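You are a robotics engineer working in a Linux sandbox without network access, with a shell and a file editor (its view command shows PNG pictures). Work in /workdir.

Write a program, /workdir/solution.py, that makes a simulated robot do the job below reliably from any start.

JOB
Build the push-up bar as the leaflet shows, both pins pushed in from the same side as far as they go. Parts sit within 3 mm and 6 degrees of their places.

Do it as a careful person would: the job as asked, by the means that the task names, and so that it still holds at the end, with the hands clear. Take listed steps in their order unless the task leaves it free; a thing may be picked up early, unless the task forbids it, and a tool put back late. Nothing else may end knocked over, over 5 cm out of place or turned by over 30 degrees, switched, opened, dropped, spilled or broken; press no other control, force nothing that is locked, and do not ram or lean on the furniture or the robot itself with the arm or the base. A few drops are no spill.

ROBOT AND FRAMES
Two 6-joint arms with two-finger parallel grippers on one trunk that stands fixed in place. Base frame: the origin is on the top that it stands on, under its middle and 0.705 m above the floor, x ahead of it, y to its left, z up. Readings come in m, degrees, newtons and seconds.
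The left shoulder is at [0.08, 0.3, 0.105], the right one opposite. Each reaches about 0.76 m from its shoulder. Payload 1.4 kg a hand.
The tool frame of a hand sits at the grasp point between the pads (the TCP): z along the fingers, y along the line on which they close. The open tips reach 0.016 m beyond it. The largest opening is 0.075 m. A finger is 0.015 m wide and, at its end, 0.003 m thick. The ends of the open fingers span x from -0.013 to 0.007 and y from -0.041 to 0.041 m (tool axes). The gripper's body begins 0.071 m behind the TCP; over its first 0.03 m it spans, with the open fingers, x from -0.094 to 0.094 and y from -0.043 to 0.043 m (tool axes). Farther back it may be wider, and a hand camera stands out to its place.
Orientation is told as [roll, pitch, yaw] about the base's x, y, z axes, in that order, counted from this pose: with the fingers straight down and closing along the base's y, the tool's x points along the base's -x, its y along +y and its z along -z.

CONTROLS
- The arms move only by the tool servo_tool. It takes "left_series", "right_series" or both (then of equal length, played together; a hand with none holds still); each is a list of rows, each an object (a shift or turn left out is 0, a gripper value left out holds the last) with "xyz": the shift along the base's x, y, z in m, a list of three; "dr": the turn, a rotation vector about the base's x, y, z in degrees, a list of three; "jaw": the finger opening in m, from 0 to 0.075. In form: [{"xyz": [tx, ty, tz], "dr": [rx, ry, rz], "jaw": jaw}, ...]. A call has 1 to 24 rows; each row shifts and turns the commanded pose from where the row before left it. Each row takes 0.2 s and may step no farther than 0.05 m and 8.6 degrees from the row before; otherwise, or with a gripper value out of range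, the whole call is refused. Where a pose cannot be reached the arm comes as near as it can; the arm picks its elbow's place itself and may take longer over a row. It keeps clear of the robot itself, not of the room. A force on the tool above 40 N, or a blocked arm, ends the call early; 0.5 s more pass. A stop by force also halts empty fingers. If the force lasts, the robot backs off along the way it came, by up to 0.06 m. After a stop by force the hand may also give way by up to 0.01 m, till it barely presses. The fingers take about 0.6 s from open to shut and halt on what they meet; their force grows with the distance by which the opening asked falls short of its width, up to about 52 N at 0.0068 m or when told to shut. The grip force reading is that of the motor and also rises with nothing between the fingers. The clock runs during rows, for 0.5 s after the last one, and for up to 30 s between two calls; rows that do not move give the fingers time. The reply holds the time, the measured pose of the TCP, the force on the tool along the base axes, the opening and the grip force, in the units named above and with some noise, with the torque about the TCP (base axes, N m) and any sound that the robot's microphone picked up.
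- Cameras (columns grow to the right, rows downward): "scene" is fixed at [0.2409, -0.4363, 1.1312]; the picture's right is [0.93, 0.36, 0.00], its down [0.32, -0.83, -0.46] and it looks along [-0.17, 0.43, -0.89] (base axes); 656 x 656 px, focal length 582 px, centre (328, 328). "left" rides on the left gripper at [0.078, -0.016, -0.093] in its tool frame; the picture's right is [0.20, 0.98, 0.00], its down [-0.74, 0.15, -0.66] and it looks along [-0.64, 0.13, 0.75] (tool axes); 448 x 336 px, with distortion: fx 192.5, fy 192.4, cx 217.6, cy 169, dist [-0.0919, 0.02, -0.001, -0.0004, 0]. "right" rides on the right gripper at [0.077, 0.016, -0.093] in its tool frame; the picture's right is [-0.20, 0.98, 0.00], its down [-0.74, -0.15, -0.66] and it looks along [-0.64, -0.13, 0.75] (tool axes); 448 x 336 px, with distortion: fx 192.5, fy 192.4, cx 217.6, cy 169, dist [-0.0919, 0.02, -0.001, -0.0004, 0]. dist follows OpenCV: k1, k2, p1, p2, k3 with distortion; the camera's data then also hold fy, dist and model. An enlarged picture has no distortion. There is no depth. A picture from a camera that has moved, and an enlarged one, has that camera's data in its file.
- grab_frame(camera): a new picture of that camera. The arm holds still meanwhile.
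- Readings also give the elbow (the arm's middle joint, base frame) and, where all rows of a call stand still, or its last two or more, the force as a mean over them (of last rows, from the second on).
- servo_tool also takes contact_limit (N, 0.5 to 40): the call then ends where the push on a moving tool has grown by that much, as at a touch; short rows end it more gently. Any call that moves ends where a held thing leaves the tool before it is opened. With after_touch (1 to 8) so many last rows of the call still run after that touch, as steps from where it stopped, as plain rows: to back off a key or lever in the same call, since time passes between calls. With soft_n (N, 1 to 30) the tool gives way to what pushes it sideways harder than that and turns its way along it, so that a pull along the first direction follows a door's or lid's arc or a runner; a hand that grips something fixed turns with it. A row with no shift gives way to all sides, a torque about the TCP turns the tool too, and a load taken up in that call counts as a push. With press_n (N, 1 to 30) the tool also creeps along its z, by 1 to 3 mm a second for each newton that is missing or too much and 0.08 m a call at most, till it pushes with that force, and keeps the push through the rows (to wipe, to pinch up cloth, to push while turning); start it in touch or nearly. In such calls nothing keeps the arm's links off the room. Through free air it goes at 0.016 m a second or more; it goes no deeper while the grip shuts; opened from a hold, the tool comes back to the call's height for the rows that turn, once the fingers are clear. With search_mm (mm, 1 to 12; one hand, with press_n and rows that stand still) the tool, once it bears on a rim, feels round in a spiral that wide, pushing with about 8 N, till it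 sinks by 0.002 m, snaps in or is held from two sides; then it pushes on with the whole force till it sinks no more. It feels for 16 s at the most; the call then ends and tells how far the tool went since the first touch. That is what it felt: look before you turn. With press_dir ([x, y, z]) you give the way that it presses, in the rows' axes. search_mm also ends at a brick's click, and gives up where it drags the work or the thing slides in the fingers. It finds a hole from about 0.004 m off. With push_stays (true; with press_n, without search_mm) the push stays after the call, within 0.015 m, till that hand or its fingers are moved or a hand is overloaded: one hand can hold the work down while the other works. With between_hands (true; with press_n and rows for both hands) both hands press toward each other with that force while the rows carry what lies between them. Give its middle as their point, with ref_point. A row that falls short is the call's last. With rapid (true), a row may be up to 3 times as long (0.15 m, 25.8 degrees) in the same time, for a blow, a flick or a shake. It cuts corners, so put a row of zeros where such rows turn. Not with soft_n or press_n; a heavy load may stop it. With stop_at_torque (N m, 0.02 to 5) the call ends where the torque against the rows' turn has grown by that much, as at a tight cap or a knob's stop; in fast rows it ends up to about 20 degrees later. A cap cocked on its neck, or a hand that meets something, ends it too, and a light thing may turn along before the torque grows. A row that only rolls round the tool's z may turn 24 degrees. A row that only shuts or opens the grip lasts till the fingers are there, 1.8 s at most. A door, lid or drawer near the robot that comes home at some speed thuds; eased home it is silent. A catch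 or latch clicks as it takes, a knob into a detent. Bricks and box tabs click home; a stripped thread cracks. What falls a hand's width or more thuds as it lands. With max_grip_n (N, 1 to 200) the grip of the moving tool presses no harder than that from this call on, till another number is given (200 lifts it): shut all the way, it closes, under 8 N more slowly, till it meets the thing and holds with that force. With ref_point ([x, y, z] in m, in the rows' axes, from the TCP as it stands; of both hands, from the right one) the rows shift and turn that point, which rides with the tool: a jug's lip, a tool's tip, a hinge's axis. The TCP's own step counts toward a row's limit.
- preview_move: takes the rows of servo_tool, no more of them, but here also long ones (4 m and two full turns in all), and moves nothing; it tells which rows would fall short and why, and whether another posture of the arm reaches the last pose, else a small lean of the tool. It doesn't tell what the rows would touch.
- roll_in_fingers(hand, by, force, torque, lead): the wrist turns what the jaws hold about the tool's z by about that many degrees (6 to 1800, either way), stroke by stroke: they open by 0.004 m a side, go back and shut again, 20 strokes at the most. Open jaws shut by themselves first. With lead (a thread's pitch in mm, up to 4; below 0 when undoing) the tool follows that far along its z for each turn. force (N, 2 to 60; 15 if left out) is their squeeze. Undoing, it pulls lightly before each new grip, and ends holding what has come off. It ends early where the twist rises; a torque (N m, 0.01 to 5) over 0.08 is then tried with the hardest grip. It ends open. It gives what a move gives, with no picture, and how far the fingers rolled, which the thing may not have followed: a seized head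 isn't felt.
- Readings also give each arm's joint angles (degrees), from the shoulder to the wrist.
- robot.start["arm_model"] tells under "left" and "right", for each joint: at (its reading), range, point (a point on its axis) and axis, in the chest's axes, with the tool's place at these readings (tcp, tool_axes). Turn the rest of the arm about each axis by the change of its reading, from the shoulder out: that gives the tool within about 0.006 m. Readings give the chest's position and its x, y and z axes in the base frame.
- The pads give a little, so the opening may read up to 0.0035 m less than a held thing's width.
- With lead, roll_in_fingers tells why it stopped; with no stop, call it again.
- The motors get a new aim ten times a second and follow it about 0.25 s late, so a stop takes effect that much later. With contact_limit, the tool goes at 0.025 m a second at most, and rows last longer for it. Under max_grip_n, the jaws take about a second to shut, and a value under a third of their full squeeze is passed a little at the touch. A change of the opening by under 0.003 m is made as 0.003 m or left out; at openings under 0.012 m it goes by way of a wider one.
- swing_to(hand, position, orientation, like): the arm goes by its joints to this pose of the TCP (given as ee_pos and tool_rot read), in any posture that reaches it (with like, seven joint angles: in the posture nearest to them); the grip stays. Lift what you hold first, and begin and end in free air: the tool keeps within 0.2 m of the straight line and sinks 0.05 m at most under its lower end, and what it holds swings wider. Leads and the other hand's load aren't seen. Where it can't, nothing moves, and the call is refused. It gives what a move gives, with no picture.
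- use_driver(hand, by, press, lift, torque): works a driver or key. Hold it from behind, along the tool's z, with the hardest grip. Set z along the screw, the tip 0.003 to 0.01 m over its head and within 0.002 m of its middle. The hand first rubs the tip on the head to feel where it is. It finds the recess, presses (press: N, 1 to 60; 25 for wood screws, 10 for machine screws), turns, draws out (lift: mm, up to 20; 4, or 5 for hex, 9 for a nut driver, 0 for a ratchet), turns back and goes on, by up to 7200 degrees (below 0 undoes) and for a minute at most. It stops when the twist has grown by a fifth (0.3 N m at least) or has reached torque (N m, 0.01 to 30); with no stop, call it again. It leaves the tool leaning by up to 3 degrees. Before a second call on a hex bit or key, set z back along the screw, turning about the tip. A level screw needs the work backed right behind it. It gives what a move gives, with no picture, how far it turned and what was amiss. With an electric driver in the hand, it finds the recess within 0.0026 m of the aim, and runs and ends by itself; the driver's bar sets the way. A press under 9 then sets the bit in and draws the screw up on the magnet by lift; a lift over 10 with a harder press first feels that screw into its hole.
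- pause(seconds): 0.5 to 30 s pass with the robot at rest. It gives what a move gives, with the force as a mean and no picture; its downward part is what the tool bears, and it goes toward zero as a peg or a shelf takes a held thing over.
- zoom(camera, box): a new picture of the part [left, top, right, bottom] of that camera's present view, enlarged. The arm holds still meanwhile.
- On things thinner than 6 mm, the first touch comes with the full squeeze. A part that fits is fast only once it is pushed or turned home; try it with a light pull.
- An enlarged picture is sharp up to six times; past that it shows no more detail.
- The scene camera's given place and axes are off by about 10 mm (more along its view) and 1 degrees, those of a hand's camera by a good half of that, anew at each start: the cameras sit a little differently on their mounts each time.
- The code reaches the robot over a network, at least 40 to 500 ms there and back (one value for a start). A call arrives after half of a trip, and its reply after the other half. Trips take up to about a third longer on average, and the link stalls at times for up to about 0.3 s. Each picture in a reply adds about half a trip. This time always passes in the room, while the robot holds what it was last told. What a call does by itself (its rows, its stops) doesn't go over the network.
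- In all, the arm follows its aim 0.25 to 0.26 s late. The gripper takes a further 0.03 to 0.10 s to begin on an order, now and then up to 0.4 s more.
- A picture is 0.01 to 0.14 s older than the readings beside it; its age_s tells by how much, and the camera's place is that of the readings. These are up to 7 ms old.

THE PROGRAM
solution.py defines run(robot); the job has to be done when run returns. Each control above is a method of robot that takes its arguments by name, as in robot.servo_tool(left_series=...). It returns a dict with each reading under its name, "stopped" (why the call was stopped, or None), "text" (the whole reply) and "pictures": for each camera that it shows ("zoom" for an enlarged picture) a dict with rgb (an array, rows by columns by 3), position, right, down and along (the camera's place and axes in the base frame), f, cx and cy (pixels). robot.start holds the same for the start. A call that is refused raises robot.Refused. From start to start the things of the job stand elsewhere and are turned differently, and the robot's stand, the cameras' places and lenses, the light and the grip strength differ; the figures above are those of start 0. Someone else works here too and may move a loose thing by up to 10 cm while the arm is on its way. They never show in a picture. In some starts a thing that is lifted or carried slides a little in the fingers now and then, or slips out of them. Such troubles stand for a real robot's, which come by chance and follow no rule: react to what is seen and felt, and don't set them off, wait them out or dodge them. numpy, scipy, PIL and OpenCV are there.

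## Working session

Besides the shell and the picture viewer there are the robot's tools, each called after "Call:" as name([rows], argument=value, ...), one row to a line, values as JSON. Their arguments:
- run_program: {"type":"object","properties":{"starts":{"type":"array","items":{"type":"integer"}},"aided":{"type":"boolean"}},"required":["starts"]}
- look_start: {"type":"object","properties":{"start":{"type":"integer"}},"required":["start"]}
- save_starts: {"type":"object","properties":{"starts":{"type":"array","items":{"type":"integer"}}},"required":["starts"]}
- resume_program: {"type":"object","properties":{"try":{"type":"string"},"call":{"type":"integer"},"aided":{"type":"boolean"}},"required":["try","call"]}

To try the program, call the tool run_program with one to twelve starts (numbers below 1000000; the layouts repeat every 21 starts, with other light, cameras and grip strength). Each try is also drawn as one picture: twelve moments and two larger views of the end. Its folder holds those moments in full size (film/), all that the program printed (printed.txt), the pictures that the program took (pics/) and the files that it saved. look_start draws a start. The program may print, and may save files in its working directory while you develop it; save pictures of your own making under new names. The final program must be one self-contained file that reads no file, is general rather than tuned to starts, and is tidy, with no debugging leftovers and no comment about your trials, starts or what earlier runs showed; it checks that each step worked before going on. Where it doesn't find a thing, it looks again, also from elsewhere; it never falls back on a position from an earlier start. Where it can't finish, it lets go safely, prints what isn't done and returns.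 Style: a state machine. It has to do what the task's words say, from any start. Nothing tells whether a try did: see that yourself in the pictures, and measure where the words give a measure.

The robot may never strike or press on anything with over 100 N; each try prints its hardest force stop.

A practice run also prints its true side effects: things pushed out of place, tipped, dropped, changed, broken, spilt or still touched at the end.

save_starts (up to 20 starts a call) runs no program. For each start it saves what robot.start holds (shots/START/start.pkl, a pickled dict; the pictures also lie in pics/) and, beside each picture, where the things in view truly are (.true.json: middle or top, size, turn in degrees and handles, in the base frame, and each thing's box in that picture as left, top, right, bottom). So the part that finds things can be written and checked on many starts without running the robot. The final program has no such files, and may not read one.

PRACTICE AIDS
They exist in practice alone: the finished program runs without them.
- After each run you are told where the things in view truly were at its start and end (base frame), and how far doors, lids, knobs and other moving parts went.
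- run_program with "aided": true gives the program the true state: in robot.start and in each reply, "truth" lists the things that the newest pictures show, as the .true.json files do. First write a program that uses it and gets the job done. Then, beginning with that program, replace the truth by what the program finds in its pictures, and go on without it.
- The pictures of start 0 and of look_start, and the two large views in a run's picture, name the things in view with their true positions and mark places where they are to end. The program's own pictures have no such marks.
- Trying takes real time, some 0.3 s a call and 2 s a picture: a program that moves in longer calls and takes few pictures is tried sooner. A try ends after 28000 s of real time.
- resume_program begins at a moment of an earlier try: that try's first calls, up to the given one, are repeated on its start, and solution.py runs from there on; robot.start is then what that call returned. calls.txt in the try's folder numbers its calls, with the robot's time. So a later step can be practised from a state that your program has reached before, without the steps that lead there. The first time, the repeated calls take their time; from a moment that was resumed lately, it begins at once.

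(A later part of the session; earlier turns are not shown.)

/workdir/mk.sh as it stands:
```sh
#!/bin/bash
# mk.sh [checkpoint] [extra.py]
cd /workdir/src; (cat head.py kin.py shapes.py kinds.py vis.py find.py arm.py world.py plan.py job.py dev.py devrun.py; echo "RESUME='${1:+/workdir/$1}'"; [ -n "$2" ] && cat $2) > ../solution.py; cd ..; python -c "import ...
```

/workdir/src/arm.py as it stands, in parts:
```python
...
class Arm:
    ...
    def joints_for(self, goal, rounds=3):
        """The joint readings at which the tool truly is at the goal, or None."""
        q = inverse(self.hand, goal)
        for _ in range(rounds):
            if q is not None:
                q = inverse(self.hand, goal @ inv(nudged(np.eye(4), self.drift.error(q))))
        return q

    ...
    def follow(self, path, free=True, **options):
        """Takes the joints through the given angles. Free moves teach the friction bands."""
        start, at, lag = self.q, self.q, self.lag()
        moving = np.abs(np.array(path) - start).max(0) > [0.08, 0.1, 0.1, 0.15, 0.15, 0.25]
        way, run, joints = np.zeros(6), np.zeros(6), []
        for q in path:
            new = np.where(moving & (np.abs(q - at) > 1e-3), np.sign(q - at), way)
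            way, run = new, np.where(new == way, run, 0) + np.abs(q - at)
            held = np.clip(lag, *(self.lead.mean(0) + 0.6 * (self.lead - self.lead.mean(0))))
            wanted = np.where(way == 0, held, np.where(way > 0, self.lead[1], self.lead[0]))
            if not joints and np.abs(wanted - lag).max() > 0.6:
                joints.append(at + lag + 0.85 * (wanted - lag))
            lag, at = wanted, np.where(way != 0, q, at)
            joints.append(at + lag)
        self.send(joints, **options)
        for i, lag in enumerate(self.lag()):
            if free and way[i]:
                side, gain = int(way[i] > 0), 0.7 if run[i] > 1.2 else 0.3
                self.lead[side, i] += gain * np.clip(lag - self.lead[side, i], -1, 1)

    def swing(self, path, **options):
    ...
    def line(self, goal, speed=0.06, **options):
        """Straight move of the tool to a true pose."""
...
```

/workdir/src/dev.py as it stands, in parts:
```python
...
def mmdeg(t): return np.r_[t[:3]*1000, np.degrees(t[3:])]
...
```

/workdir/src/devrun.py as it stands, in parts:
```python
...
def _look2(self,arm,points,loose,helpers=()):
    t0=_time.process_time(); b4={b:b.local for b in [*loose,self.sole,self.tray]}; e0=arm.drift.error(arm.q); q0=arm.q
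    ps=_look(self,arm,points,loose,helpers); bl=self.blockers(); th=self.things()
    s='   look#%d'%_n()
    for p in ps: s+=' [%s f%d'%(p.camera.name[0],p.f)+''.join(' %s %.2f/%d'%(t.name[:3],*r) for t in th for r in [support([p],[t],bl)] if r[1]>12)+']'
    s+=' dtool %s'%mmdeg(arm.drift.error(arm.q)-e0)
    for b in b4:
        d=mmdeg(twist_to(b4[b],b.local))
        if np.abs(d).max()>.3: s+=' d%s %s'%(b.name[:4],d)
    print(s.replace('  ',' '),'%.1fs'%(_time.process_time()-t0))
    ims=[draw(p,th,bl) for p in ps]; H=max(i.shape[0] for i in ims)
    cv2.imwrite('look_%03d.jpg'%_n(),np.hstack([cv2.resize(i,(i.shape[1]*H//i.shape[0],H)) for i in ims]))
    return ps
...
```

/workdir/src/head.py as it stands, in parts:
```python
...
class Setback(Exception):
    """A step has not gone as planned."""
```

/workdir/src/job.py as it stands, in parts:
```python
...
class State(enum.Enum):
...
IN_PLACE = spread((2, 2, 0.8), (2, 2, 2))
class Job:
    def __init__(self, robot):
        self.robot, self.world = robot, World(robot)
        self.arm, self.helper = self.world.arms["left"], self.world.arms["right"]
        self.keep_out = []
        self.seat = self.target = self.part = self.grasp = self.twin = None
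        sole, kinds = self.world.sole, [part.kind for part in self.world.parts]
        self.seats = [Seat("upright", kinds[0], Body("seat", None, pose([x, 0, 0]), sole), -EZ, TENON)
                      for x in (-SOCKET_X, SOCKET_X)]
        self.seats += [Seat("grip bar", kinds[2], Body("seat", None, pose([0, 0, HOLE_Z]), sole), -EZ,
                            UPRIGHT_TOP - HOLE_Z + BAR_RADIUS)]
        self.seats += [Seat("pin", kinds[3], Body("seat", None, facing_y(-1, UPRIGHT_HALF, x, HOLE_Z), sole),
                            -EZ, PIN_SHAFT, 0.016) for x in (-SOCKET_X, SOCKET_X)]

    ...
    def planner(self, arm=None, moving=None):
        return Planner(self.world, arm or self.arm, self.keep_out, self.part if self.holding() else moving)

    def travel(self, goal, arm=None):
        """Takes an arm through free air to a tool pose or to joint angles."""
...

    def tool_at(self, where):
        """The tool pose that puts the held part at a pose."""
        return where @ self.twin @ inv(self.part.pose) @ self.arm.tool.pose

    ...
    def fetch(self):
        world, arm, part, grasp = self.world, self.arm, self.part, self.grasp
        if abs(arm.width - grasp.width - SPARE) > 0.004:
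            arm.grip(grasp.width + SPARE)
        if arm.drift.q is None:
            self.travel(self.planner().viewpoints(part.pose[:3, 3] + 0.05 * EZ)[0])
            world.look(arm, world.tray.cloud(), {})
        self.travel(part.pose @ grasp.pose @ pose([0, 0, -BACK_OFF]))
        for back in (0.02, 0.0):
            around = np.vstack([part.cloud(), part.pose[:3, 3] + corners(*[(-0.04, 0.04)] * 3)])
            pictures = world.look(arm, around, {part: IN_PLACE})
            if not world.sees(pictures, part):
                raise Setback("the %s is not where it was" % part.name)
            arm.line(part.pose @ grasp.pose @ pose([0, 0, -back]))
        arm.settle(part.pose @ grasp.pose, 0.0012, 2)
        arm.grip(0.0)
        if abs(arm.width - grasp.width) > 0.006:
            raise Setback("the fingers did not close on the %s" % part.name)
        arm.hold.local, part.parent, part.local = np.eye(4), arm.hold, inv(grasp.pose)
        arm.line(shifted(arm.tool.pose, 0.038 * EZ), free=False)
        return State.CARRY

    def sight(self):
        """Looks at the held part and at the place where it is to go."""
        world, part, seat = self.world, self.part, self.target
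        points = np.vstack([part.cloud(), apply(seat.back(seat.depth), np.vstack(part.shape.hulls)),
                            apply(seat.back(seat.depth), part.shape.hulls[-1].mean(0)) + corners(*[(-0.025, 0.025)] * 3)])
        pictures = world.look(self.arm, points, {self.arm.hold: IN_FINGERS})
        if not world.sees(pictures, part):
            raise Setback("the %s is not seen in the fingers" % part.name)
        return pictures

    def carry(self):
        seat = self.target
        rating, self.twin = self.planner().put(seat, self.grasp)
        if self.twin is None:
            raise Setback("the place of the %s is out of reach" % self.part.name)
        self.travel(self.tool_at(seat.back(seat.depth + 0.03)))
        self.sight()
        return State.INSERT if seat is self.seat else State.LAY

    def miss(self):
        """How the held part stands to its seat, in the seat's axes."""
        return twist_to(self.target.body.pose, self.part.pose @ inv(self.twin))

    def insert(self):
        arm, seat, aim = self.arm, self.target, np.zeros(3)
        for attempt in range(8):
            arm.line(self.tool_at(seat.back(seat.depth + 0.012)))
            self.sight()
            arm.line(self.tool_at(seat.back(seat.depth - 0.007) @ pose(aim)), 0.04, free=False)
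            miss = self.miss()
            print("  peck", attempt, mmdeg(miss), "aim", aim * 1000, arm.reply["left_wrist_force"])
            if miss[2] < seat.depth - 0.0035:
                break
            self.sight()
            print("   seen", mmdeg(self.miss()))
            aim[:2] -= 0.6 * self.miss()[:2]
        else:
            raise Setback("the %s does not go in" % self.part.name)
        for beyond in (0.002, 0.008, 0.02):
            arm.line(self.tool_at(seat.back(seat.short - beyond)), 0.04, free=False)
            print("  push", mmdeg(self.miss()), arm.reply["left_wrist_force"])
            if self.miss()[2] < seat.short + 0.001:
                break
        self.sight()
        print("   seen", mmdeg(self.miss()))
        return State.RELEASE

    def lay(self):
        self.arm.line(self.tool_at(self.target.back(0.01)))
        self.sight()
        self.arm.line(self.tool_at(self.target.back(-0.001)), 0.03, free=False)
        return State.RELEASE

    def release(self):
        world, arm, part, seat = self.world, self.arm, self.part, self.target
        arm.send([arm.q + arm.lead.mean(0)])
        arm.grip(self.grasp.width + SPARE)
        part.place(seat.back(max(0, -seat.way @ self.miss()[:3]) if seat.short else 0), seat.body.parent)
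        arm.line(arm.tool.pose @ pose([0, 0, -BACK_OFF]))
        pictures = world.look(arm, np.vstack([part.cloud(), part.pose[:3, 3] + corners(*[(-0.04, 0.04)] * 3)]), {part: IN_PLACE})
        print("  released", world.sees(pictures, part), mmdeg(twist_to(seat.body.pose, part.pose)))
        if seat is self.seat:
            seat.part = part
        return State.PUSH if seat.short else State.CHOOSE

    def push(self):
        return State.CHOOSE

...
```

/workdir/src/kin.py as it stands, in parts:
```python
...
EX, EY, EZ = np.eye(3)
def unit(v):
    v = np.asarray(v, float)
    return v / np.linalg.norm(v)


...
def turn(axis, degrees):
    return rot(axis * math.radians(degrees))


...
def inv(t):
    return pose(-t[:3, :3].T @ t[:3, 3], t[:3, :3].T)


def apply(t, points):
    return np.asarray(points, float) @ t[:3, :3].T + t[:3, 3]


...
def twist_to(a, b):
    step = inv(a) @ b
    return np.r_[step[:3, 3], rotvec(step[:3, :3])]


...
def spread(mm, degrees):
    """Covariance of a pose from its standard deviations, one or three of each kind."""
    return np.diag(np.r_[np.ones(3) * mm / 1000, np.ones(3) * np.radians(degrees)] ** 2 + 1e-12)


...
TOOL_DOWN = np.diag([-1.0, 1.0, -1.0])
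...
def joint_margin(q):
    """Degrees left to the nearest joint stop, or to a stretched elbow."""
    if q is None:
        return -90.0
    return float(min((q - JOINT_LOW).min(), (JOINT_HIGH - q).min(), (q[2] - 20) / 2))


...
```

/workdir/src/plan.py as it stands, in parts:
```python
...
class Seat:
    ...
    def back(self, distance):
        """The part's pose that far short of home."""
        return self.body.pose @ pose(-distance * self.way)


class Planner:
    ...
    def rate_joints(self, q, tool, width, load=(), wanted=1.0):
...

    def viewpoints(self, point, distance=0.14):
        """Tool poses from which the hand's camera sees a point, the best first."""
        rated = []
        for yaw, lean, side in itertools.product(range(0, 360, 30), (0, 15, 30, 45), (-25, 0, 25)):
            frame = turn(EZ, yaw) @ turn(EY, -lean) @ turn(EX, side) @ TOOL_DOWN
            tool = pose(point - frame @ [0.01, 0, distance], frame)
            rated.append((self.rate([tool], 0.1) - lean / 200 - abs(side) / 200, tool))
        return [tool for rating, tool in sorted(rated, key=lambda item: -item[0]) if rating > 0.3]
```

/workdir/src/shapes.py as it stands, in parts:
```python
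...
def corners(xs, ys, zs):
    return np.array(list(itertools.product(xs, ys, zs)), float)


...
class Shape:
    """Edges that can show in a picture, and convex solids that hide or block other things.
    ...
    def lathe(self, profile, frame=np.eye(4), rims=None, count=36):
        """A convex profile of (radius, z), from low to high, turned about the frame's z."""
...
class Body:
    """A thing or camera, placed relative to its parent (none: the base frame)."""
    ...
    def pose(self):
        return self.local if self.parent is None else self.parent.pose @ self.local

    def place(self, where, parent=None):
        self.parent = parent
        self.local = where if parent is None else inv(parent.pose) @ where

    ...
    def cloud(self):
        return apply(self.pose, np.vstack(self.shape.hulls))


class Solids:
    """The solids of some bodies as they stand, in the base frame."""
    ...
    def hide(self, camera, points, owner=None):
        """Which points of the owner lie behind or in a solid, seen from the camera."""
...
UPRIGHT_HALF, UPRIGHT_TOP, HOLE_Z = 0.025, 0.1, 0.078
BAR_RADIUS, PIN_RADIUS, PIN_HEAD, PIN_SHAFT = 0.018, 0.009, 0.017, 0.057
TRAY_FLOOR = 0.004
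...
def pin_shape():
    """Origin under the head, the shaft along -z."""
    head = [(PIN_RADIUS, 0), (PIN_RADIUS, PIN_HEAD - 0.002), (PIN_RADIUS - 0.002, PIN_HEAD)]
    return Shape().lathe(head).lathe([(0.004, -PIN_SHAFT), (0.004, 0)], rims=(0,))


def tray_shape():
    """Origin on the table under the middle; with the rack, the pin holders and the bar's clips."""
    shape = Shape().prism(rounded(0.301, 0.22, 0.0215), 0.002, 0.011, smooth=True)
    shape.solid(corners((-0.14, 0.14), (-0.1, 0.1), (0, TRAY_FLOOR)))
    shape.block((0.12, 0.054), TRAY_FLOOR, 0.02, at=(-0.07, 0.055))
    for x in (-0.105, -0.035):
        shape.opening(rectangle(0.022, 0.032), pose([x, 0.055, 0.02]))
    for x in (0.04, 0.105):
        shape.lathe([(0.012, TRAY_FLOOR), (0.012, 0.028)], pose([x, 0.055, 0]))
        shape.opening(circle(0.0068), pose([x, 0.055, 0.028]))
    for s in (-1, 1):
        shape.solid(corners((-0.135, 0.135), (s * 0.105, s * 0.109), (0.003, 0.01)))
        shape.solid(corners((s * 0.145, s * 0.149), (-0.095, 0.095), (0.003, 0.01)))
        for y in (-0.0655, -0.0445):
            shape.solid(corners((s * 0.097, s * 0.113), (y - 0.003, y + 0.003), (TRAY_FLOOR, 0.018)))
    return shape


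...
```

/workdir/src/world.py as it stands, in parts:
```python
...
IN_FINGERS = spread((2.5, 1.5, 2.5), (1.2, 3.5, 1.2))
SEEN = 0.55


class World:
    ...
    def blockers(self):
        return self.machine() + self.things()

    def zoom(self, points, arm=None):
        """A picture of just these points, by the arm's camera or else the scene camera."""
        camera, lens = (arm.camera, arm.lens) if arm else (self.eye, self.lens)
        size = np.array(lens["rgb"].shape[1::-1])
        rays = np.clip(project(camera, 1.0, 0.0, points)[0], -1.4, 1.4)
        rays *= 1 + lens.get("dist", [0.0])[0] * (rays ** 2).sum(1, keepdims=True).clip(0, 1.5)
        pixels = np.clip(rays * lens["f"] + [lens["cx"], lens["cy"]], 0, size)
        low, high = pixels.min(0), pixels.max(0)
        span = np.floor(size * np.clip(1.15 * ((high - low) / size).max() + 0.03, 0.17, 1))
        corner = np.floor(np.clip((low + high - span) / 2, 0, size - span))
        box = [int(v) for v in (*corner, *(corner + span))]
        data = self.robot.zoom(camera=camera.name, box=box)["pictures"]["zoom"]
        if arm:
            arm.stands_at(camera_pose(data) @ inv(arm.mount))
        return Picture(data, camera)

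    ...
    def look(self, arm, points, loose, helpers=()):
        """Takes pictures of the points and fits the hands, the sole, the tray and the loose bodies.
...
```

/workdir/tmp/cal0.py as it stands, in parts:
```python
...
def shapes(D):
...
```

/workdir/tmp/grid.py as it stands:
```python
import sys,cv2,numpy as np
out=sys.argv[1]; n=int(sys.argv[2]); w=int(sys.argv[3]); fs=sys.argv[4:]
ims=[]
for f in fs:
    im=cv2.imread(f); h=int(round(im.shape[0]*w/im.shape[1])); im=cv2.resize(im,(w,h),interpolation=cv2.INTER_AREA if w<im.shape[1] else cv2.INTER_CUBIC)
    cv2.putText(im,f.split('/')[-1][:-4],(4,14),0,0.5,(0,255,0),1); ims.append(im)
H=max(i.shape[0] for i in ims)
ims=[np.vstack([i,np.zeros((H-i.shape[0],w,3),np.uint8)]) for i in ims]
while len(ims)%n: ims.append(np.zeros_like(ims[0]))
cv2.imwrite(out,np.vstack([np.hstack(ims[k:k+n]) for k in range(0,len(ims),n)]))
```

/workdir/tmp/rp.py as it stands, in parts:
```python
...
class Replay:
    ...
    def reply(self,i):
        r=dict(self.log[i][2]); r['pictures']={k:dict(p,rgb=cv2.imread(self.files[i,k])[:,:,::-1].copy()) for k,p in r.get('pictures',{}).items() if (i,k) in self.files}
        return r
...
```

```bash
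cd /workdir && python - <<'EOF'
s=open('src/shapes.py').read()
s=s.replace("0.018, 0.009, 0.017, 0.057","0.018, 0.009, 0.018, 0.056")
a=s.index("    head = [(PIN_RADIUS, 0)"); b=s.index("def tray_shape")
s=s[:a]+'''    head = [(0.008, 0), (PIN_RADIUS, 0.001), (PIN_RADIUS, PIN_HEAD - 0.002), (0.007, PIN_HEAD)]
    shaft = [(0.0016, -PIN_SHAFT), (0.004, 0.0024 - PIN_SHAFT), (0.004, 0)]
    return Shape().lathe(head, rims=(1, 2)).lathe(shaft, rims=(1,))


'''+s[b:]
open('src/shapes.py','w').write(s)

s=open('src/world.py').read()
s=s.replace("""        span = np.floor(size * np.clip(1.15 * ((high - low) / size).max() + 0.03, 0.17, 1))
""","""        coarsest = lens["f"] / np.linalg.norm(points.mean(0) - camera.pose[:3, 3]) / PIXELS_PER_M
        span = np.floor(size * np.clip(max(1.15 * ((high - low) / size).max() + 0.03, coarsest), 0.17, 1))
""").replace("SEEN = 0.55\n","SEEN = 0.55\nPIXELS_PER_M = 2400\n")
open('src/world.py','w').write(s)

s=open('src/arm.py').read()
s=s.replace("""                self.lead[side, i] += gain * np.clip(lag - self.lead[side, i], -1, 1)
""","""                surprise = gain * np.clip(lag - self.lead[side, i], -1, 1)
                self.lead[side, i] += surprise
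                self.lead[1 - side, i] += 0.6 * surprise
""")
open('src/arm.py','w').write(s)

s=open('src/plan.py').read()
a=s.index("    def viewpoints")
s=s[:a]+'''    def viewpoints(self, point, distances, leans, room=1.0):
        """Tool poses from which the hand's camera sees a point, the best first."""
        rated = []
        for distance, yaw, lean, side in itertools.product(distances, range(0, 360, 20), leans, (-40, -20, 0, 20, 40)):
            frame = turn(EZ, yaw) @ turn(EX, side) @ turn(EY, -lean) @ TOOL_DOWN
            tool = pose(point - frame @ [0.01, 0, distance], frame)
            q = self.arm.joints_for(tool, 1)
            if joint_margin(q) > 8 and self.rate_joints(q, tool, 0.1, (), room) > 0.95:
                rated.append((abs(lean - leans[0]) + abs(side) + 200 * distance, tool))
        return [tool for _, tool in sorted(rated, key=lambda item: item[0])]
'''
open('src/plan.py','w').write(s)

s=open('src/job.py').read()
s=s.replace("viewpoints(part.pose[:3, 3] + 0.05 * EZ)[0]","viewpoints(part.pose[:3, 3] + 0.05 * EZ, [0.14], (0, 15, 30, 45))[0]")
s=s.replace("        self.keep_out = []\n","        self.keep_out, self.watchers = [], []\n")
s=s.replace("pictures = world.look(self.arm, points, {self.arm.hold: IN_FINGERS})","pictures = world.look(self.arm, points, {self.arm.hold: IN_FINGERS}, self.watchers)")
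s=s.replace('''    def tool_at(self, where):''','''    def watch(self, seat):
        """Sets the helper's camera where it sees a pin's hole and the way to it from the side."""
        world, helper = self.world, self.helper
        mouth, axis = seat.body.pose[:3, 3], seat.body.pose[:3, 2]
        points = mouth + np.outer(np.linspace(0.002, 0.05, 5), axis)
        solids = Solids([body for body in world.blockers() if body not in helper.bodies and body is not self.part])
        choices = []
        for tool in self.planner(helper).viewpoints(points[2], (0.2, 0.28, 0.36, 0.44), (60, 45, 75, 30), 12):
            camera = Body("camera", local=tool @ helper.camera.local)
            sight = camera.pose[:3, 3] - mouth
            cost = 2 * abs(unit(sight) @ axis - 0.5) + abs(unit(sight)[2] - 0.3) + 2 * np.linalg.norm(sight)
            choices.append((cost + 3 * solids.hide(camera, points).mean(), tool))
        if choices:
            self.travel(min(choices, key=lambda item: item[0])[1], helper)
            self.watchers = [helper]
            world.look(helper, world.sole.cloud(), {})

    def tool_at(self, where):''')
s=s.replace('''        self.travel(self.tool_at(seat.back(seat.depth + 0.03)))
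        self.sight()
''','''        self.travel(self.tool_at(seat.back(seat.depth + 0.03)))
        if seat.short:
            self.watch(seat)
        self.sight()
''')
a=s.index("    def miss(self)"); b=s.index("    def lay(self)")
s=s[:a]+'''    def miss(self):
        """How the held part's leading end stands to the mouth of its seat, in the seat's axes."""
        seat = self.target
        return twist_to(seat.body.pose, self.part.pose @ inv(self.twin) @ pose(seat.depth * seat.way))

    def insert(self):
        arm, seat = self.arm, self.target
        for attempt in range(8):
            arm.line(self.tool_at(seat.back(seat.depth + 0.004)), 0.04)
            self.sight()
            miss = self.miss()
            print("  near", attempt, mmdeg(miss), arm.reply["left_wrist_force"])
            if np.hypot(*miss[:2]) < 0.0012:
                arm.line(self.tool_at(seat.back(seat.depth - 0.009)), 0.04, free=False)
                print("  peck", mmdeg(self.miss()), arm.reply["left_wrist_force"])
                self.sight()
                print("   seen", mmdeg(self.miss()))
                if self.miss()[2] < -0.0055:
                    break
            arm.line(self.tool_at(seat.back(seat.depth + 0.022)))
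        else:
            raise Setback("the %s does not go in" % self.part.name)
        for beyond in (0.002, 0.008, 0.02):
            arm.line(self.tool_at(seat.back(seat.short - beyond)), 0.04, free=False)
            print("  push", mmdeg(self.miss()), arm.reply["left_wrist_force"])
            if self.miss()[2] < seat.short - seat.depth + 0.001:
                break
        self.sight()
        print("   seen", mmdeg(self.miss()))
        return State.RELEASE

'''+s[b:]
s=s.replace("part.place(seat.back(max(0, -seat.way @ self.miss()[:3]) if seat.short else 0), seat.body.parent)","part.place(seat.back(max(0, seat.depth + self.miss()[2]) if seat.short else 0), seat.body.parent)")
s=s.replace("corners(*[(-0.04, 0.04)] * 3)]), {part: IN_PLACE})\n        print","corners(*[(-0.04, 0.04)] * 3)]), {part: IN_PLACE if seat is self.seat else spread(3, 3)},\n                              self.watchers if seat is self.seat else [])\n        print")
s=s.replace('''    def push(self):
        return State.CHOOSE''','''    def push(self):
        return State.DONE''')
open('src/job.py','w').write(s)

s=open('src/devrun.py').read()
s=s.replace("""    print(s.replace""","""    tr=arm.reply.get('truth') and _REC[0].log[-1][2].get('truth')
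    for t in (th if tr else []):
        if t is self.tray or (t.parent is self.tray and t not in loose): continue
        c=(lambda p:(p.min(0)+p.max(0))/2)(np.vstack(t.shape.hulls)); c=apply(t.pose,c)*1000
        o=[o for o in tr if t.name in o['name']]
        if o:
            o=min(o,key=lambda o:np.linalg.norm(np.array(o['centre'])*1000-c)); e=c-np.array(o['centre'])*1000
            if np.abs(e).max()>1.2 or t.name=='pin': s+=' ERR%s %s t%d'%(t.name[:3],e.round(1),o['tilt'])
    print(s.replace""")
open('src/devrun.py','w').write(s)
EOF
cat > src/x1.py <<'EOF'
def patch(job,state):
    job.watchers=[]
    sh=pin_shape()
    for p in job.world.parts[3:]:
        p.shape=p.kind.shape=sh
        if p.parent is job.world.tray: p.local=p.local@pose([0,0,-0.001])
    for s in job.seats[3:]: s.depth=PIN_SHAFT
    return state
EOF
./mk.sh runs/012_start1/ck_103_CHOOSE.pkl x1.py; sed -n 101,105p runs/012_start1/calls.txt
```

```text
101 142.7 s servo_tool
102 142.8 s zoom
103 142.9 s zoom
104 144.8 s servo_tool
105 149.8 s servo_tool
```

Call:
resume_program(try="012_start1", call=103, aided=true)

```text
start 1: the program ran to its end; ended at 238 s after 66 calls; force stops 0; side effects: none; picture: runs/013_start1/film.png
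truly, at the start (base frame, m): bar sole middle [0.222, 0.054, 0.012], turned 63.0 degrees; grip bar middle [0.517, 0.225, 0.022], turned 41.0 degrees; bar upright middle [0.365, 0.239, 0.063], turned 41.0 degrees; locking pin middle [0.474, 0.334, 0.041], turned 41.0 degrees; bar upright middle [0.418, 0.285, 0.063], turned 41.0 degrees; locking pin middle [0.523, 0.377, 0.041], turned 41.0 degrees; bar tray middle [0.481, 0.267, 0.014], turned 41.0 degrees; coffee pad middle [0.442, 0.583, 0.018], turned 135.0 degrees; coffee pad middle [0.442, 0.583, 0.006], turned 135.0 degrees; coffee mill middle [0.587, 0.573, 0.083], turned 45.0 degrees; coffee mill drawer middle [0.603, 0.557, 0.032], slid to 0.0 (shut 0.0, open 0.075); coffee mill crank middle [0.634, 0.62, 0.198], turned to 0.0 degrees (shut 0.0, open 360.0); coffee carafe middle [0.406, 0.693, 0.058], turned -55.0 degrees
truly, at the end (base frame, m): bar sole middle [0.222, 0.054, 0.012], turned 63.0 degrees; grip bar middle [0.222, 0.055, 0.102], turned -117.0 degrees; bar upright middle [0.174, -0.039, 0.066], turned -117.0 degrees; locking pin middle [0.193, -0.048, 0.101], turned 65.0 degrees; bar upright middle [0.27, 0.147, 0.066], turned 63.0 degrees; locking pin middle [0.523, 0.377, 0.041], turned 41.0 degrees; bar tray middle [0.48, 0.267, 0.014], turned 41.0 degrees
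truly, parts that move: coffee mill drawer slides from 0 (shut) to 75 (open) mm: 0 at the start, 0 to 0 on the way, 0 at the end; coffee mill crank turns from 0 (shut) to 360 (open) degrees: 0 at the start, 0 to 0 on the way, 0 at the end
upr [ 1.4 -0.7 0.4] t0 ERRpin [0.4 0.6 2.9] t90 3.8s
  look#146 [l f251 sol 1.00/82 upr 0.62/21 pin 0.89/80] [r f650 sol 0.94/90 tra 0.83/77 upr 0.87/213 upr 0.86/31 gri 0.93/78 pin 0.95/91] dtool [-1.23 2.09 0.69 -0.25 0.14 -0.31] dhold [ 0.38 -0.18 1.41 0.04 0.25 -0.09] ERRupr [ 1.3 -0.5 0.5] t0 ERRpin [1.4 0.6 1.1] t90 1.1s
INSERT #146 t=200
  look#149 [l f268 sol 0.99/53 upr 0.79/130 gri 0.79/90 pin 0.87/83] [r f676 sol 0.90/56 tra 0.74/159 upr 0.89/256 upr 0.86/57 gri 0.92/110 pin 0.90/92] dtool [ 0.28 -0.33 0.18 -0.38 -0.3 -0.13] dhold [-0.19 0.05 0.5  0.01 0.35 -0.02] ERRupr [ 1.2 -0.3 0.5] t0 ERRpin [ 0.5 -0.4 1.3] t89 0.9s
  near 0 [ 0.63 -2.55  2.97  0.81  0.43  0.7 ] [7.6, -7.2, 2.1]
  look#153 [l f269 sol 1.00/56 upr 0.75/126 gri 0.73/84 pin 0.86/82] [r f675 sol 0.92/56 tra 0.73/171 upr 0.88/257 upr 0.91/57 gri 0.88/110 pin 0.92/92] dtool [-0.07 0.09 0.01 -0.1 -0.01 -0.04] ERRpin [1. 0.1 1.2] t90 0.9s
  near 1 [ 1.12 -0.95  4.51  0.35 -0.05  0.09] [7.0, -6.6, 2.3]
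  look#157 [l f270 sol 1.00/57 upr 0.74/125 gri 0.72/84 pin 0.87/84] [r f677 sol 0.96/56 tra 0.76/172 upr 0.89/252 upr 0.89/58 gri 0.89/112 pin 0.92/92] dtool [-0.22 0.07 -0.21 -0.02 -0.01 -0.02] ERRpin [ 1.1 -0.1 0.6] t90 0.7s
  near 2 [ 0.86  0.37  4.69  0.11  0.01 -0.02] [8.0, -6.5, 1.8]
  peck [ 1.09 -0.36 -7.15 -0.36  0.18  0.22] [7.6, -6.2, 1.7]
  look#160 [l f279 sol 0.99/47 upr 0.56/121 gri 0.90/117 pin 0.89/65] [r f677 sol 0.93/56 tra 0.73/129 upr 0.83/255 upr 0.84/57 gri 0.89/109 pin 0.93/77] dtool [ 0.09 -0.27 -0.23 0.  -0.  -0.05] ERRupr [ 1.4 -0.1 0.5] t0 ERRpin [0.8 0.5 0.8] t90 0.9s
   seen [ 0.72  0.26 -7.17 -0.38  0.24  0.15]
  push [  0.71   0.17 -40.52  -0.52   0.08   0.24] [6.9, -4.9, 1.5]
  look#163 [l f305 upr 0.68/227 gri 0.97/179 pin 0.90/28] [r f679 sol 0.89/36 tra 0.95/29 upr 0.86/268 gri 0.91/113 pin 0.89/39] dtool [-0.14 -0.61 -0.47 -0.14 0.08 0.17] dhold [-0.1  0.19 0.33 -0.01 0.08 -0.05] ERRpin [ 0.9 -0.3 1.4] t90 0.7s
   seen [  0.6    0.92 -40.72  -0.42  -0.2    0.33]
RELEASE #163 t=232
  look#169 [l f379 sol 1.00/39 upr 0.80/192 gri 0.93/153 pin 0.86/52] [r f576 sol 0.88/80 tra 0.81/209 upr 0.87/239 upr 0.91/45 gri 0.92/103 pin 0.92/58 pin 0.91/16] [s f3457 sol 0.86/231 upr 0.77/71 gri 0.88/74 pin 0.94/25] dtool [ 0.76 -1.33 1.5  0.08 -0.11 0.07] dpin [ 0.41 -0.55 -0.28 1.55 -0.44 0.09] dsole [-0.35 -0.27 0.07 0.01 0.01 -0.01] ERRupr [ 1.3 -0.3 0.6] t0 ERRpin [ 1. -0.6 1.3] t88 0.9s
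  released True [ 0.41 -0.55 15.28  1.55 -0.44  0.09]
PUSH #169 t=238
```

```bash
cd /workdir && cut -c1-330 runs/013_start1/printed.txt | head -24; ls runs/013_start1; python tmp/grid.py tmp/g.jpg 1 1700 runs/013_start1/look_{157,160,169}.jpg
```

```text
CHOOSE #103 t=143
  plan pin -> tray z in part [ 0.87  0.   -0.5 ] q [-15.   1. 134. -10.  62. -18.] 0.9s
FETCH #103 t=143
  look#107 [l f383 tra 0.95/408 pin 0.90/78 pin 0.68/64] [s f3079 tra 0.89/627 pin 0.94/60 pin 0.99/60] dtool [-0.99 -1.02 0.86 0.17 0.14 0.16] dpin [-0.01 -0.05 -0.32 -0.04 0.03 0.07] ERRpin [ 0.6 0.3 -0. ] t180 0.2s
  look#110 [l f311 tra 0.94/487 pin 0.80/72 pin 0.71/59] [s f3095 tra 0.89/626 pin 0.96/59 pin 0.96/61] dtool [ 0.87 1.25 -0.47 -0.1  0.  -0.22] ERRpin [0.8 0.4 0. ] t180 1.0s
CARRY #115 t=162
  look#119 [l f333 tra 0.98/180 pin 0.83/90] [s f3079 tra 0.91/566 pin 0.70/76] dtool [-0.69 0.96 2.77 0.  -0.3 -0.14] dhold [-0.39 -0.28 -0.09 0.26 -1.17 -0.36] ERRpin [ 0.9 -0.2 -0.4] t97 0.9s
LAY #119 t=168
  look#122 [l f306 tra 0.96/179 pin 0.70/83] [s f3095 tra 0.90/537 pin 0.61/73] dtool [ 0.41 -1.  -0.24 0.12 -0.05 0.11] dhold [-0.96 0.34 1.19 0.18 0.86 -0.35] ERRpin [ 0.6 -0.9 -0.8] t94 0.6s
RELEASE #123 t=174
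  look#128 [l f380 tra 0.99/164 pin 0.58/105] [s f3095 tra 0.87/607 pin 0.74/113] dtool [-0.23 1.87 0.51 -0.04 -0.05 0.01] dpin [ 1.08 -0.66 1.82 1.87 -0.43 0.07] ERRpin [ 0.8 -0.2 0.4] t95 0.8s
  released True [ 1.08 -0.66  1.82  1.87 -0.43  0.07]
CHOOSE #128 t=179
  plan pin -> pin z in part [ 1.  0. -0.] q [ 17.  37.  78.  65.  84. -93.] 0.4s
FETCH #128 t=179
  look#131 [l f354 sol 0.47/31 tra 0.92/242 pin 0.72/109] [s f3111 sol 0.78/26 tra 0.92/425 pin 0.70/104] dtool [-0.03 1.22 -0.45 0.41 -0.17 0.19] dpin [-0.07 0.13 0.1 -0.89 -1.03 -0.01] ERRupr [ 1.3 -0.6 0.4] t0 ERRpin [ 0.6 -0.2 0.2] t95 1.0s
  look#134 [l f310 sol 0.56/30 tra 0.62/225 pin 0.62/105] [s f3111 sol 0.86/32 tra 0.90/379 pin 0.76/69] dtool [ 0.13 -0.46 2.4  0.08 0.01 -0.2 ] dpin [ 2.25 1.13 0.21 -0.1  0.54 0.06] ERRupr [ 1.4 -0.7 0.4] t0 ERRpin [ 1.6 -1.1 -1.7] t95 0.7s
CARRY #139 t=195
  look#144 [r f492 sol 0.08/132 tra 0.24/160 upr 0.14/232 upr 0.08/27 gri 0.10/94 pin 0.03/51] [s f2662 sol 0.69/302 tra 0.65/104 upr 0.94/32 upr 0.78/207 gri 0.87/172] dtool [0. 0. 0. 0. 0. 0.] ERRupr [ 1.4 -0.7 0.4] t0 ERRpin [0.4 0.6 2.9] t90 3.8s
  look#146 [l f251 sol 1.00/82 upr 0.62/21 pin 0.89/80] [r f650 sol 0.94/90 tra 0.83/77 upr 0.87/213 upr 0.86/31 gri 0.93/78 pin 0.95/91] dtool [-1.23 2.09 0.69 -0.25 0.14 -0.31] dhold [ 0.38 -0.18 1.41 0.04 0.25 -0.09] ERRupr [ 1.3 -0.5 0.5] t0 ERRpin [1.4 0.6 1.1] t90 1.1s
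INSERT #146 t=200
  look#149 [l f268 sol 0.99/53 upr 0.79/130 gri 0.79/90 pin 0.87/83] [r f676 sol 0.90/56 tra 0.74/159 upr 0.89/256 upr 0.86/57 gri 0.92/110 pin 0.90/92] dtool [ 0.28 -0.33 0.18 -0.38 -0.3 -0.13] dhold [-0.19 0.05 0.5  0.01 0.35 -0.02] ERRupr [ 1.2 -0.3 0.5] t0 ERRpin [ 0.5 -0.4 1.3] t89 0.9s
  near 0 [ 0.63 -2.55  2.97  0.81  0.43  0.7 ] [7.6, -7.2, 2.1]
  look#153 [l f269 sol 1.00/56 upr 0.75/126 gri 0.73/84 pin 0.86/82] [r f675 sol 0.92/56 tra 0.73/171 upr 0.88/257 upr 0.91/57 gri 0.88/110 pin 0.92/92] dtool [-0.07 0.09 0.01 -0.1 -0.01 -0.04] ERRpin [1. 0.1 1.2] t90 0.9s
calls.txt
ck_103_CHOOSE.pkl
ck_103_FETCH.pkl
ck_115_CARRY.pkl
ck_119_LAY.pkl
ck_123_RELEASE.pkl
ck_128_CHOOSE.pkl
ck_128_FETCH.pkl
ck_139_CARRY.pkl
ck_146_INSERT.pkl
ck_163_RELEASE.pkl
ck_169_PUSH.pkl
film
film.png
log.pkl
look_107.jpg
look_110.jpg
look_119.jpg
look_122.jpg
look_128.jpg
look_131.jpg
look_134.jpg
look_144.jpg
look_146.jpg
look_149.jpg
look_153.jpg
look_157.jpg
look_160.jpg
look_163.jpg
look_169.jpg
pics
printed.txt
solution.py
```

View /workdir/tmp/g.jpg

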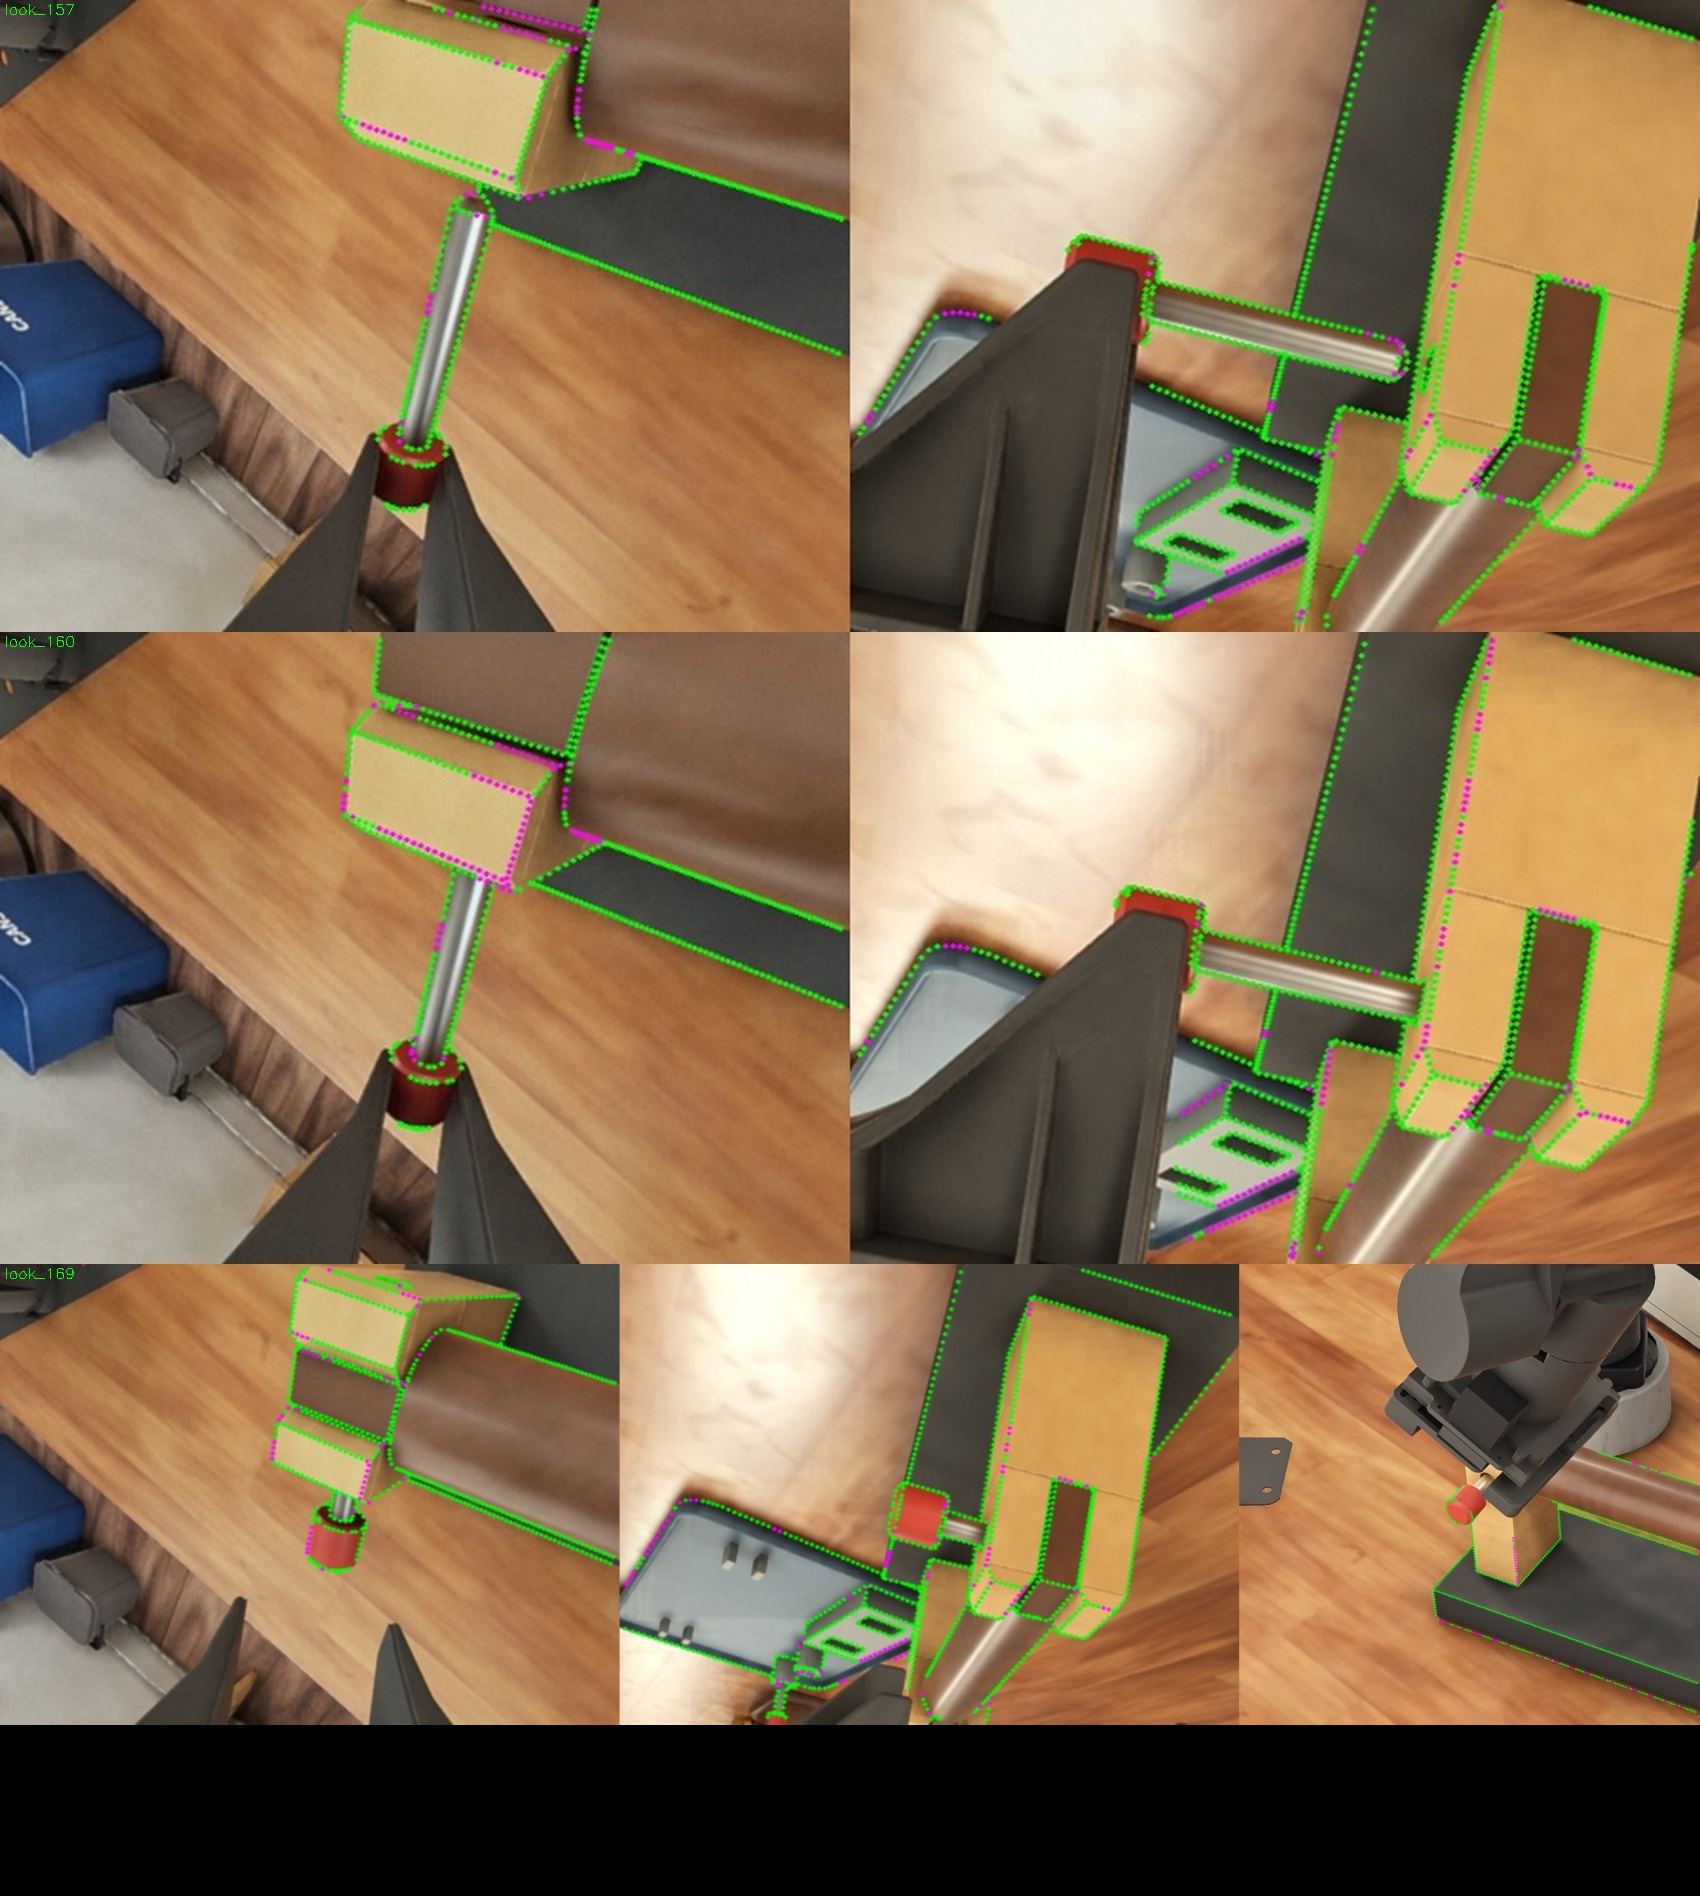

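```bash
cd /workdir && cat > src/x2.py <<'EOF'
def patch(job,state):
    arm,seat=job.arm,job.target
    print('pin in tool',apply(inv(arm.tool.pose),apply(job.part.pose,[[0,0,0],[0,0,.018]]))*1000)
    for d in (0.008,0.003,0.0,-0.003,-0.007):
        arm.line(job.tool_at(seat.back(d)),0.03,free=False)
        print('  push',d,mmdeg(job.miss()),arm.reply['left_mean force'],[l for l in arm.reply['text'].split('\n') if 'sound' in l or 'click' in l or 'hear' in l])
        try: job.sight()
        except Setback as e: print(e)
        print([(o['name'][4:8],(np.array(o['centre'])*1000).astype(int).tolist(),o['tilt']) for o in _REC[0].log[-1][2]['truth'][:4]])
    arm.line(job.tool_at(seat.back(0.004)),0.03,free=False); job.sight()
    print([(o['name'][4:8],(np.array(o['centre'])*1000).astype(int).tolist(),o['tilt']) for o in _REC[0].log[-1][2]['truth'][:4]])
    return State.DONE
EOF
./mk.sh runs/013_start1/ck_163_RELEASE.pkl x2.py; tail -9 runs/013_start1/calls.txt
```

```text
161 232.2 s servo_tool
162 232.3 s zoom
163 232.4 s zoom
164 234.3 s servo_tool
165 235.3 s servo_tool
166 237.7 s servo_tool
167 237.8 s zoom
168 237.9 s zoom
169 238.1 s zoom
```

Call:
resume_program(try="013_start1", call=163, aided=true)

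```text
start 1: the program ran to its end; ended at 246 s after 19 calls; force stops 0; side effects: pb pin0 is still touched; picture: runs/014_start1/film.png
truly, at the start (base frame, m): bar sole middle [0.222, 0.054, 0.012], turned 63.0 degrees; grip bar middle [0.517, 0.225, 0.022], turned 41.0 degrees; bar upright middle [0.365, 0.239, 0.063], turned 41.0 degrees; locking pin middle [0.474, 0.334, 0.041], turned 41.0 degrees; bar upright middle [0.418, 0.285, 0.063], turned 41.0 degrees; locking pin middle [0.523, 0.377, 0.041], turned 41.0 degrees; bar tray middle [0.481, 0.267, 0.014], turned 41.0 degrees; coffee pad middle [0.442, 0.583, 0.018], turned 135.0 degrees; coffee pad middle [0.442, 0.583, 0.006], turned 135.0 degrees; coffee mill middle [0.587, 0.573, 0.083], turned 45.0 degrees; coffee mill drawer middle [0.603, 0.557, 0.032], slid to 0.0 (shut 0.0, open 0.075); coffee mill crank middle [0.634, 0.62, 0.198], turned to 0.0 degrees (shut 0.0, open 360.0); coffee carafe middle [0.406, 0.693, 0.058], turned -55.0 degrees
truly, at the end (base frame, m): bar sole middle [0.222, 0.054, 0.012], turned 63.0 degrees; grip bar middle [0.222, 0.054, 0.102], turned -117.0 degrees; bar upright middle [0.174, -0.039, 0.066], turned -118.0 degrees; locking pin middle [0.18, -0.044, 0.102], turned 62.0 degrees; bar upright middle [0.27, 0.147, 0.066], turned 62.0 degrees; locking pin middle [0.523, 0.377, 0.041], turned 41.0 degrees; bar tray middle [0.48, 0.267, 0.014], turned 41.0 degrees; push-up bar leaflet middle [-0.232, 0.055, 0.133], turned 40.0 degrees
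truly, parts that move: coffee mill drawer slides from 0 (shut) to 75 (open) mm: 0 at the start, 0 to 0 on the way, 0 at the end; coffee mill crank turns from 0 (shut) to 360 (open) degrees: 0 at the start, 0 to 0 on the way, 0 at the end
ri', [174, -39, 66], 0), ('ing ', [186, -45, 103], 90)]
  push 0.003 [  0.15   0.31 -53.41  -0.41  -0.09  -0.16] [6.25, -4.66, 1.56] []
  look#169 [l f304 upr 0.69/243 gri 0.84/175 pin 0.94/22] [r f677 sol 0.94/54 tra 0.89/35 upr 0.84/256 gri 0.91/90 pin 0.84/27] dtool [-0.09 0.08 0.13 0.04 -0.02 -0.02] dhold [ 0.23 -0.04 -0.07 0.01 -0.68 0.03] ERRupr [1.4 0.1 0.6] t0 ERRpin [0.5 0.1 0.2] t90 0.6s
[('sole', [222, 54, 12], 0), (' bar', [222, 55, 102], 0), ('upri', [174, -39, 66], 0), ('ing ', [182, -43, 103], 90)]
  push 0.0 [ -0.4   -0.32 -54.95   0.08   0.19   0.08] [-4.74, 5.99, -3.42] []
  look#172 [l f298 upr 0.72/236 gri 0.83/169 pin 0.89/23] [r f677 sol 0.93/54 tra 0.97/34 upr 0.84/252 gri 0.92/90 pin 0.76/29] dtool [-0.11 -0.11 -0.31 0.06 -0.08 -0.02] ERRupr [1.4 0. 0.6] t0 ERRpin [ 1.1 -0.5 1. ] t89 0.7s
[('sole', [222, 54, 12], 0), (' bar', [222, 55, 102], 0), ('upri', [174, -39, 66], 0), ('ing ', [180, -42, 102], 89)]
  push -0.003 [ -0.24   0.7  -55.77  -0.39   0.08  -0.2 ] [6.33, -5.06, 1.65] []
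  look#175 [l f299 upr 0.73/235 gri 0.86/174 pin 0.94/25] [r f677 sol 0.92/56 tra 0.84/39 upr 0.89/244 gri 0.94/91 pin 0.81/29] dtool [-0.06 0.16 0.26 0.02 0.03 -0.01] ERRupr [ 1.4 -0.  0.6] t0 ERRgri [ 1.4 -0.3 0.5] t0 ERRpin [0.9 0.4 0.2] t90 0.7s
[('sole', [222, 54, 12], 0), (' bar', [221, 55, 102], 0), ('upri', [174, -39, 66], 0), ('ing ', [179, -42, 103], 90)]
  push -0.007 [ -0.46  -0.41 -57.45  -1.59   0.23  -0.12] [6.69, -5.25, 1.83] []
  look#179 [l f298 upr 0.40/217 gri 0.92/170 pin 0.95/25] [r f678 sol 0.56/59 tra 0.85/49 upr 0.61/242 gri 0.73/91 pin 0.80/26] [s f3437 sol 0.54/227 upr 0.86/47 gri 0.28/70] dtool [-0.8 -0.51 0.47 0.02 -0.01 -0.02] dhold [ 0.09 0.02 -0.08 0.01 0.42 -0.12] dsole [-0.41 -0.26 0.03 -0.04 0.01 -0.32] ERRupr [ 1.1 -1.2 0.1] t1 ERRupr [ 2. -0.8 0.6] t0 ERRgri [ 1.4 -0.7 0.5] t0 ERRpin [ 1.7 -0.8 0.6] t91 0.8s
[('sole', [222, 54, 12], 0), (' bar', [221, 55, 102], 0), ('upri', [173, -38, 67], 1), ('ing ', [177, -41, 103], 91)]
  look#182 [l f303 upr 0.77/242 gri 0.89/171 pin 0.91/23] [r f678 sol 0.97/52 tra 0.93/30 upr 0.91/250 gri 0.88/91 pin 0.80/28] dtool [ 1.16 -0.59 -0.  0.11 -0.  -0.01] dsole [ 0.19 -1.04 -0.1  0.02 -0.01 0.35] dtray [ 0.35 -0.01 0.05 -0.  0.01 0.04] ERRsol [ 2. -0.7 0.1] t0 ERRupr [ 1.7 -0.8 1. ] t0 ERRupr [ 2.4 -0.8 0.5] t0 ERRgri [ 1.4 -0.1 0.4] t0 ERRpin [2.1 0.1 0.7] t90 0.6s
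[('sole', [222, 54, 12], 0), (' bar', [222, 54, 102], 0), ('upri', [174, -39, 66], 0), ('ing ', [180, -44, 102], 90)]
```

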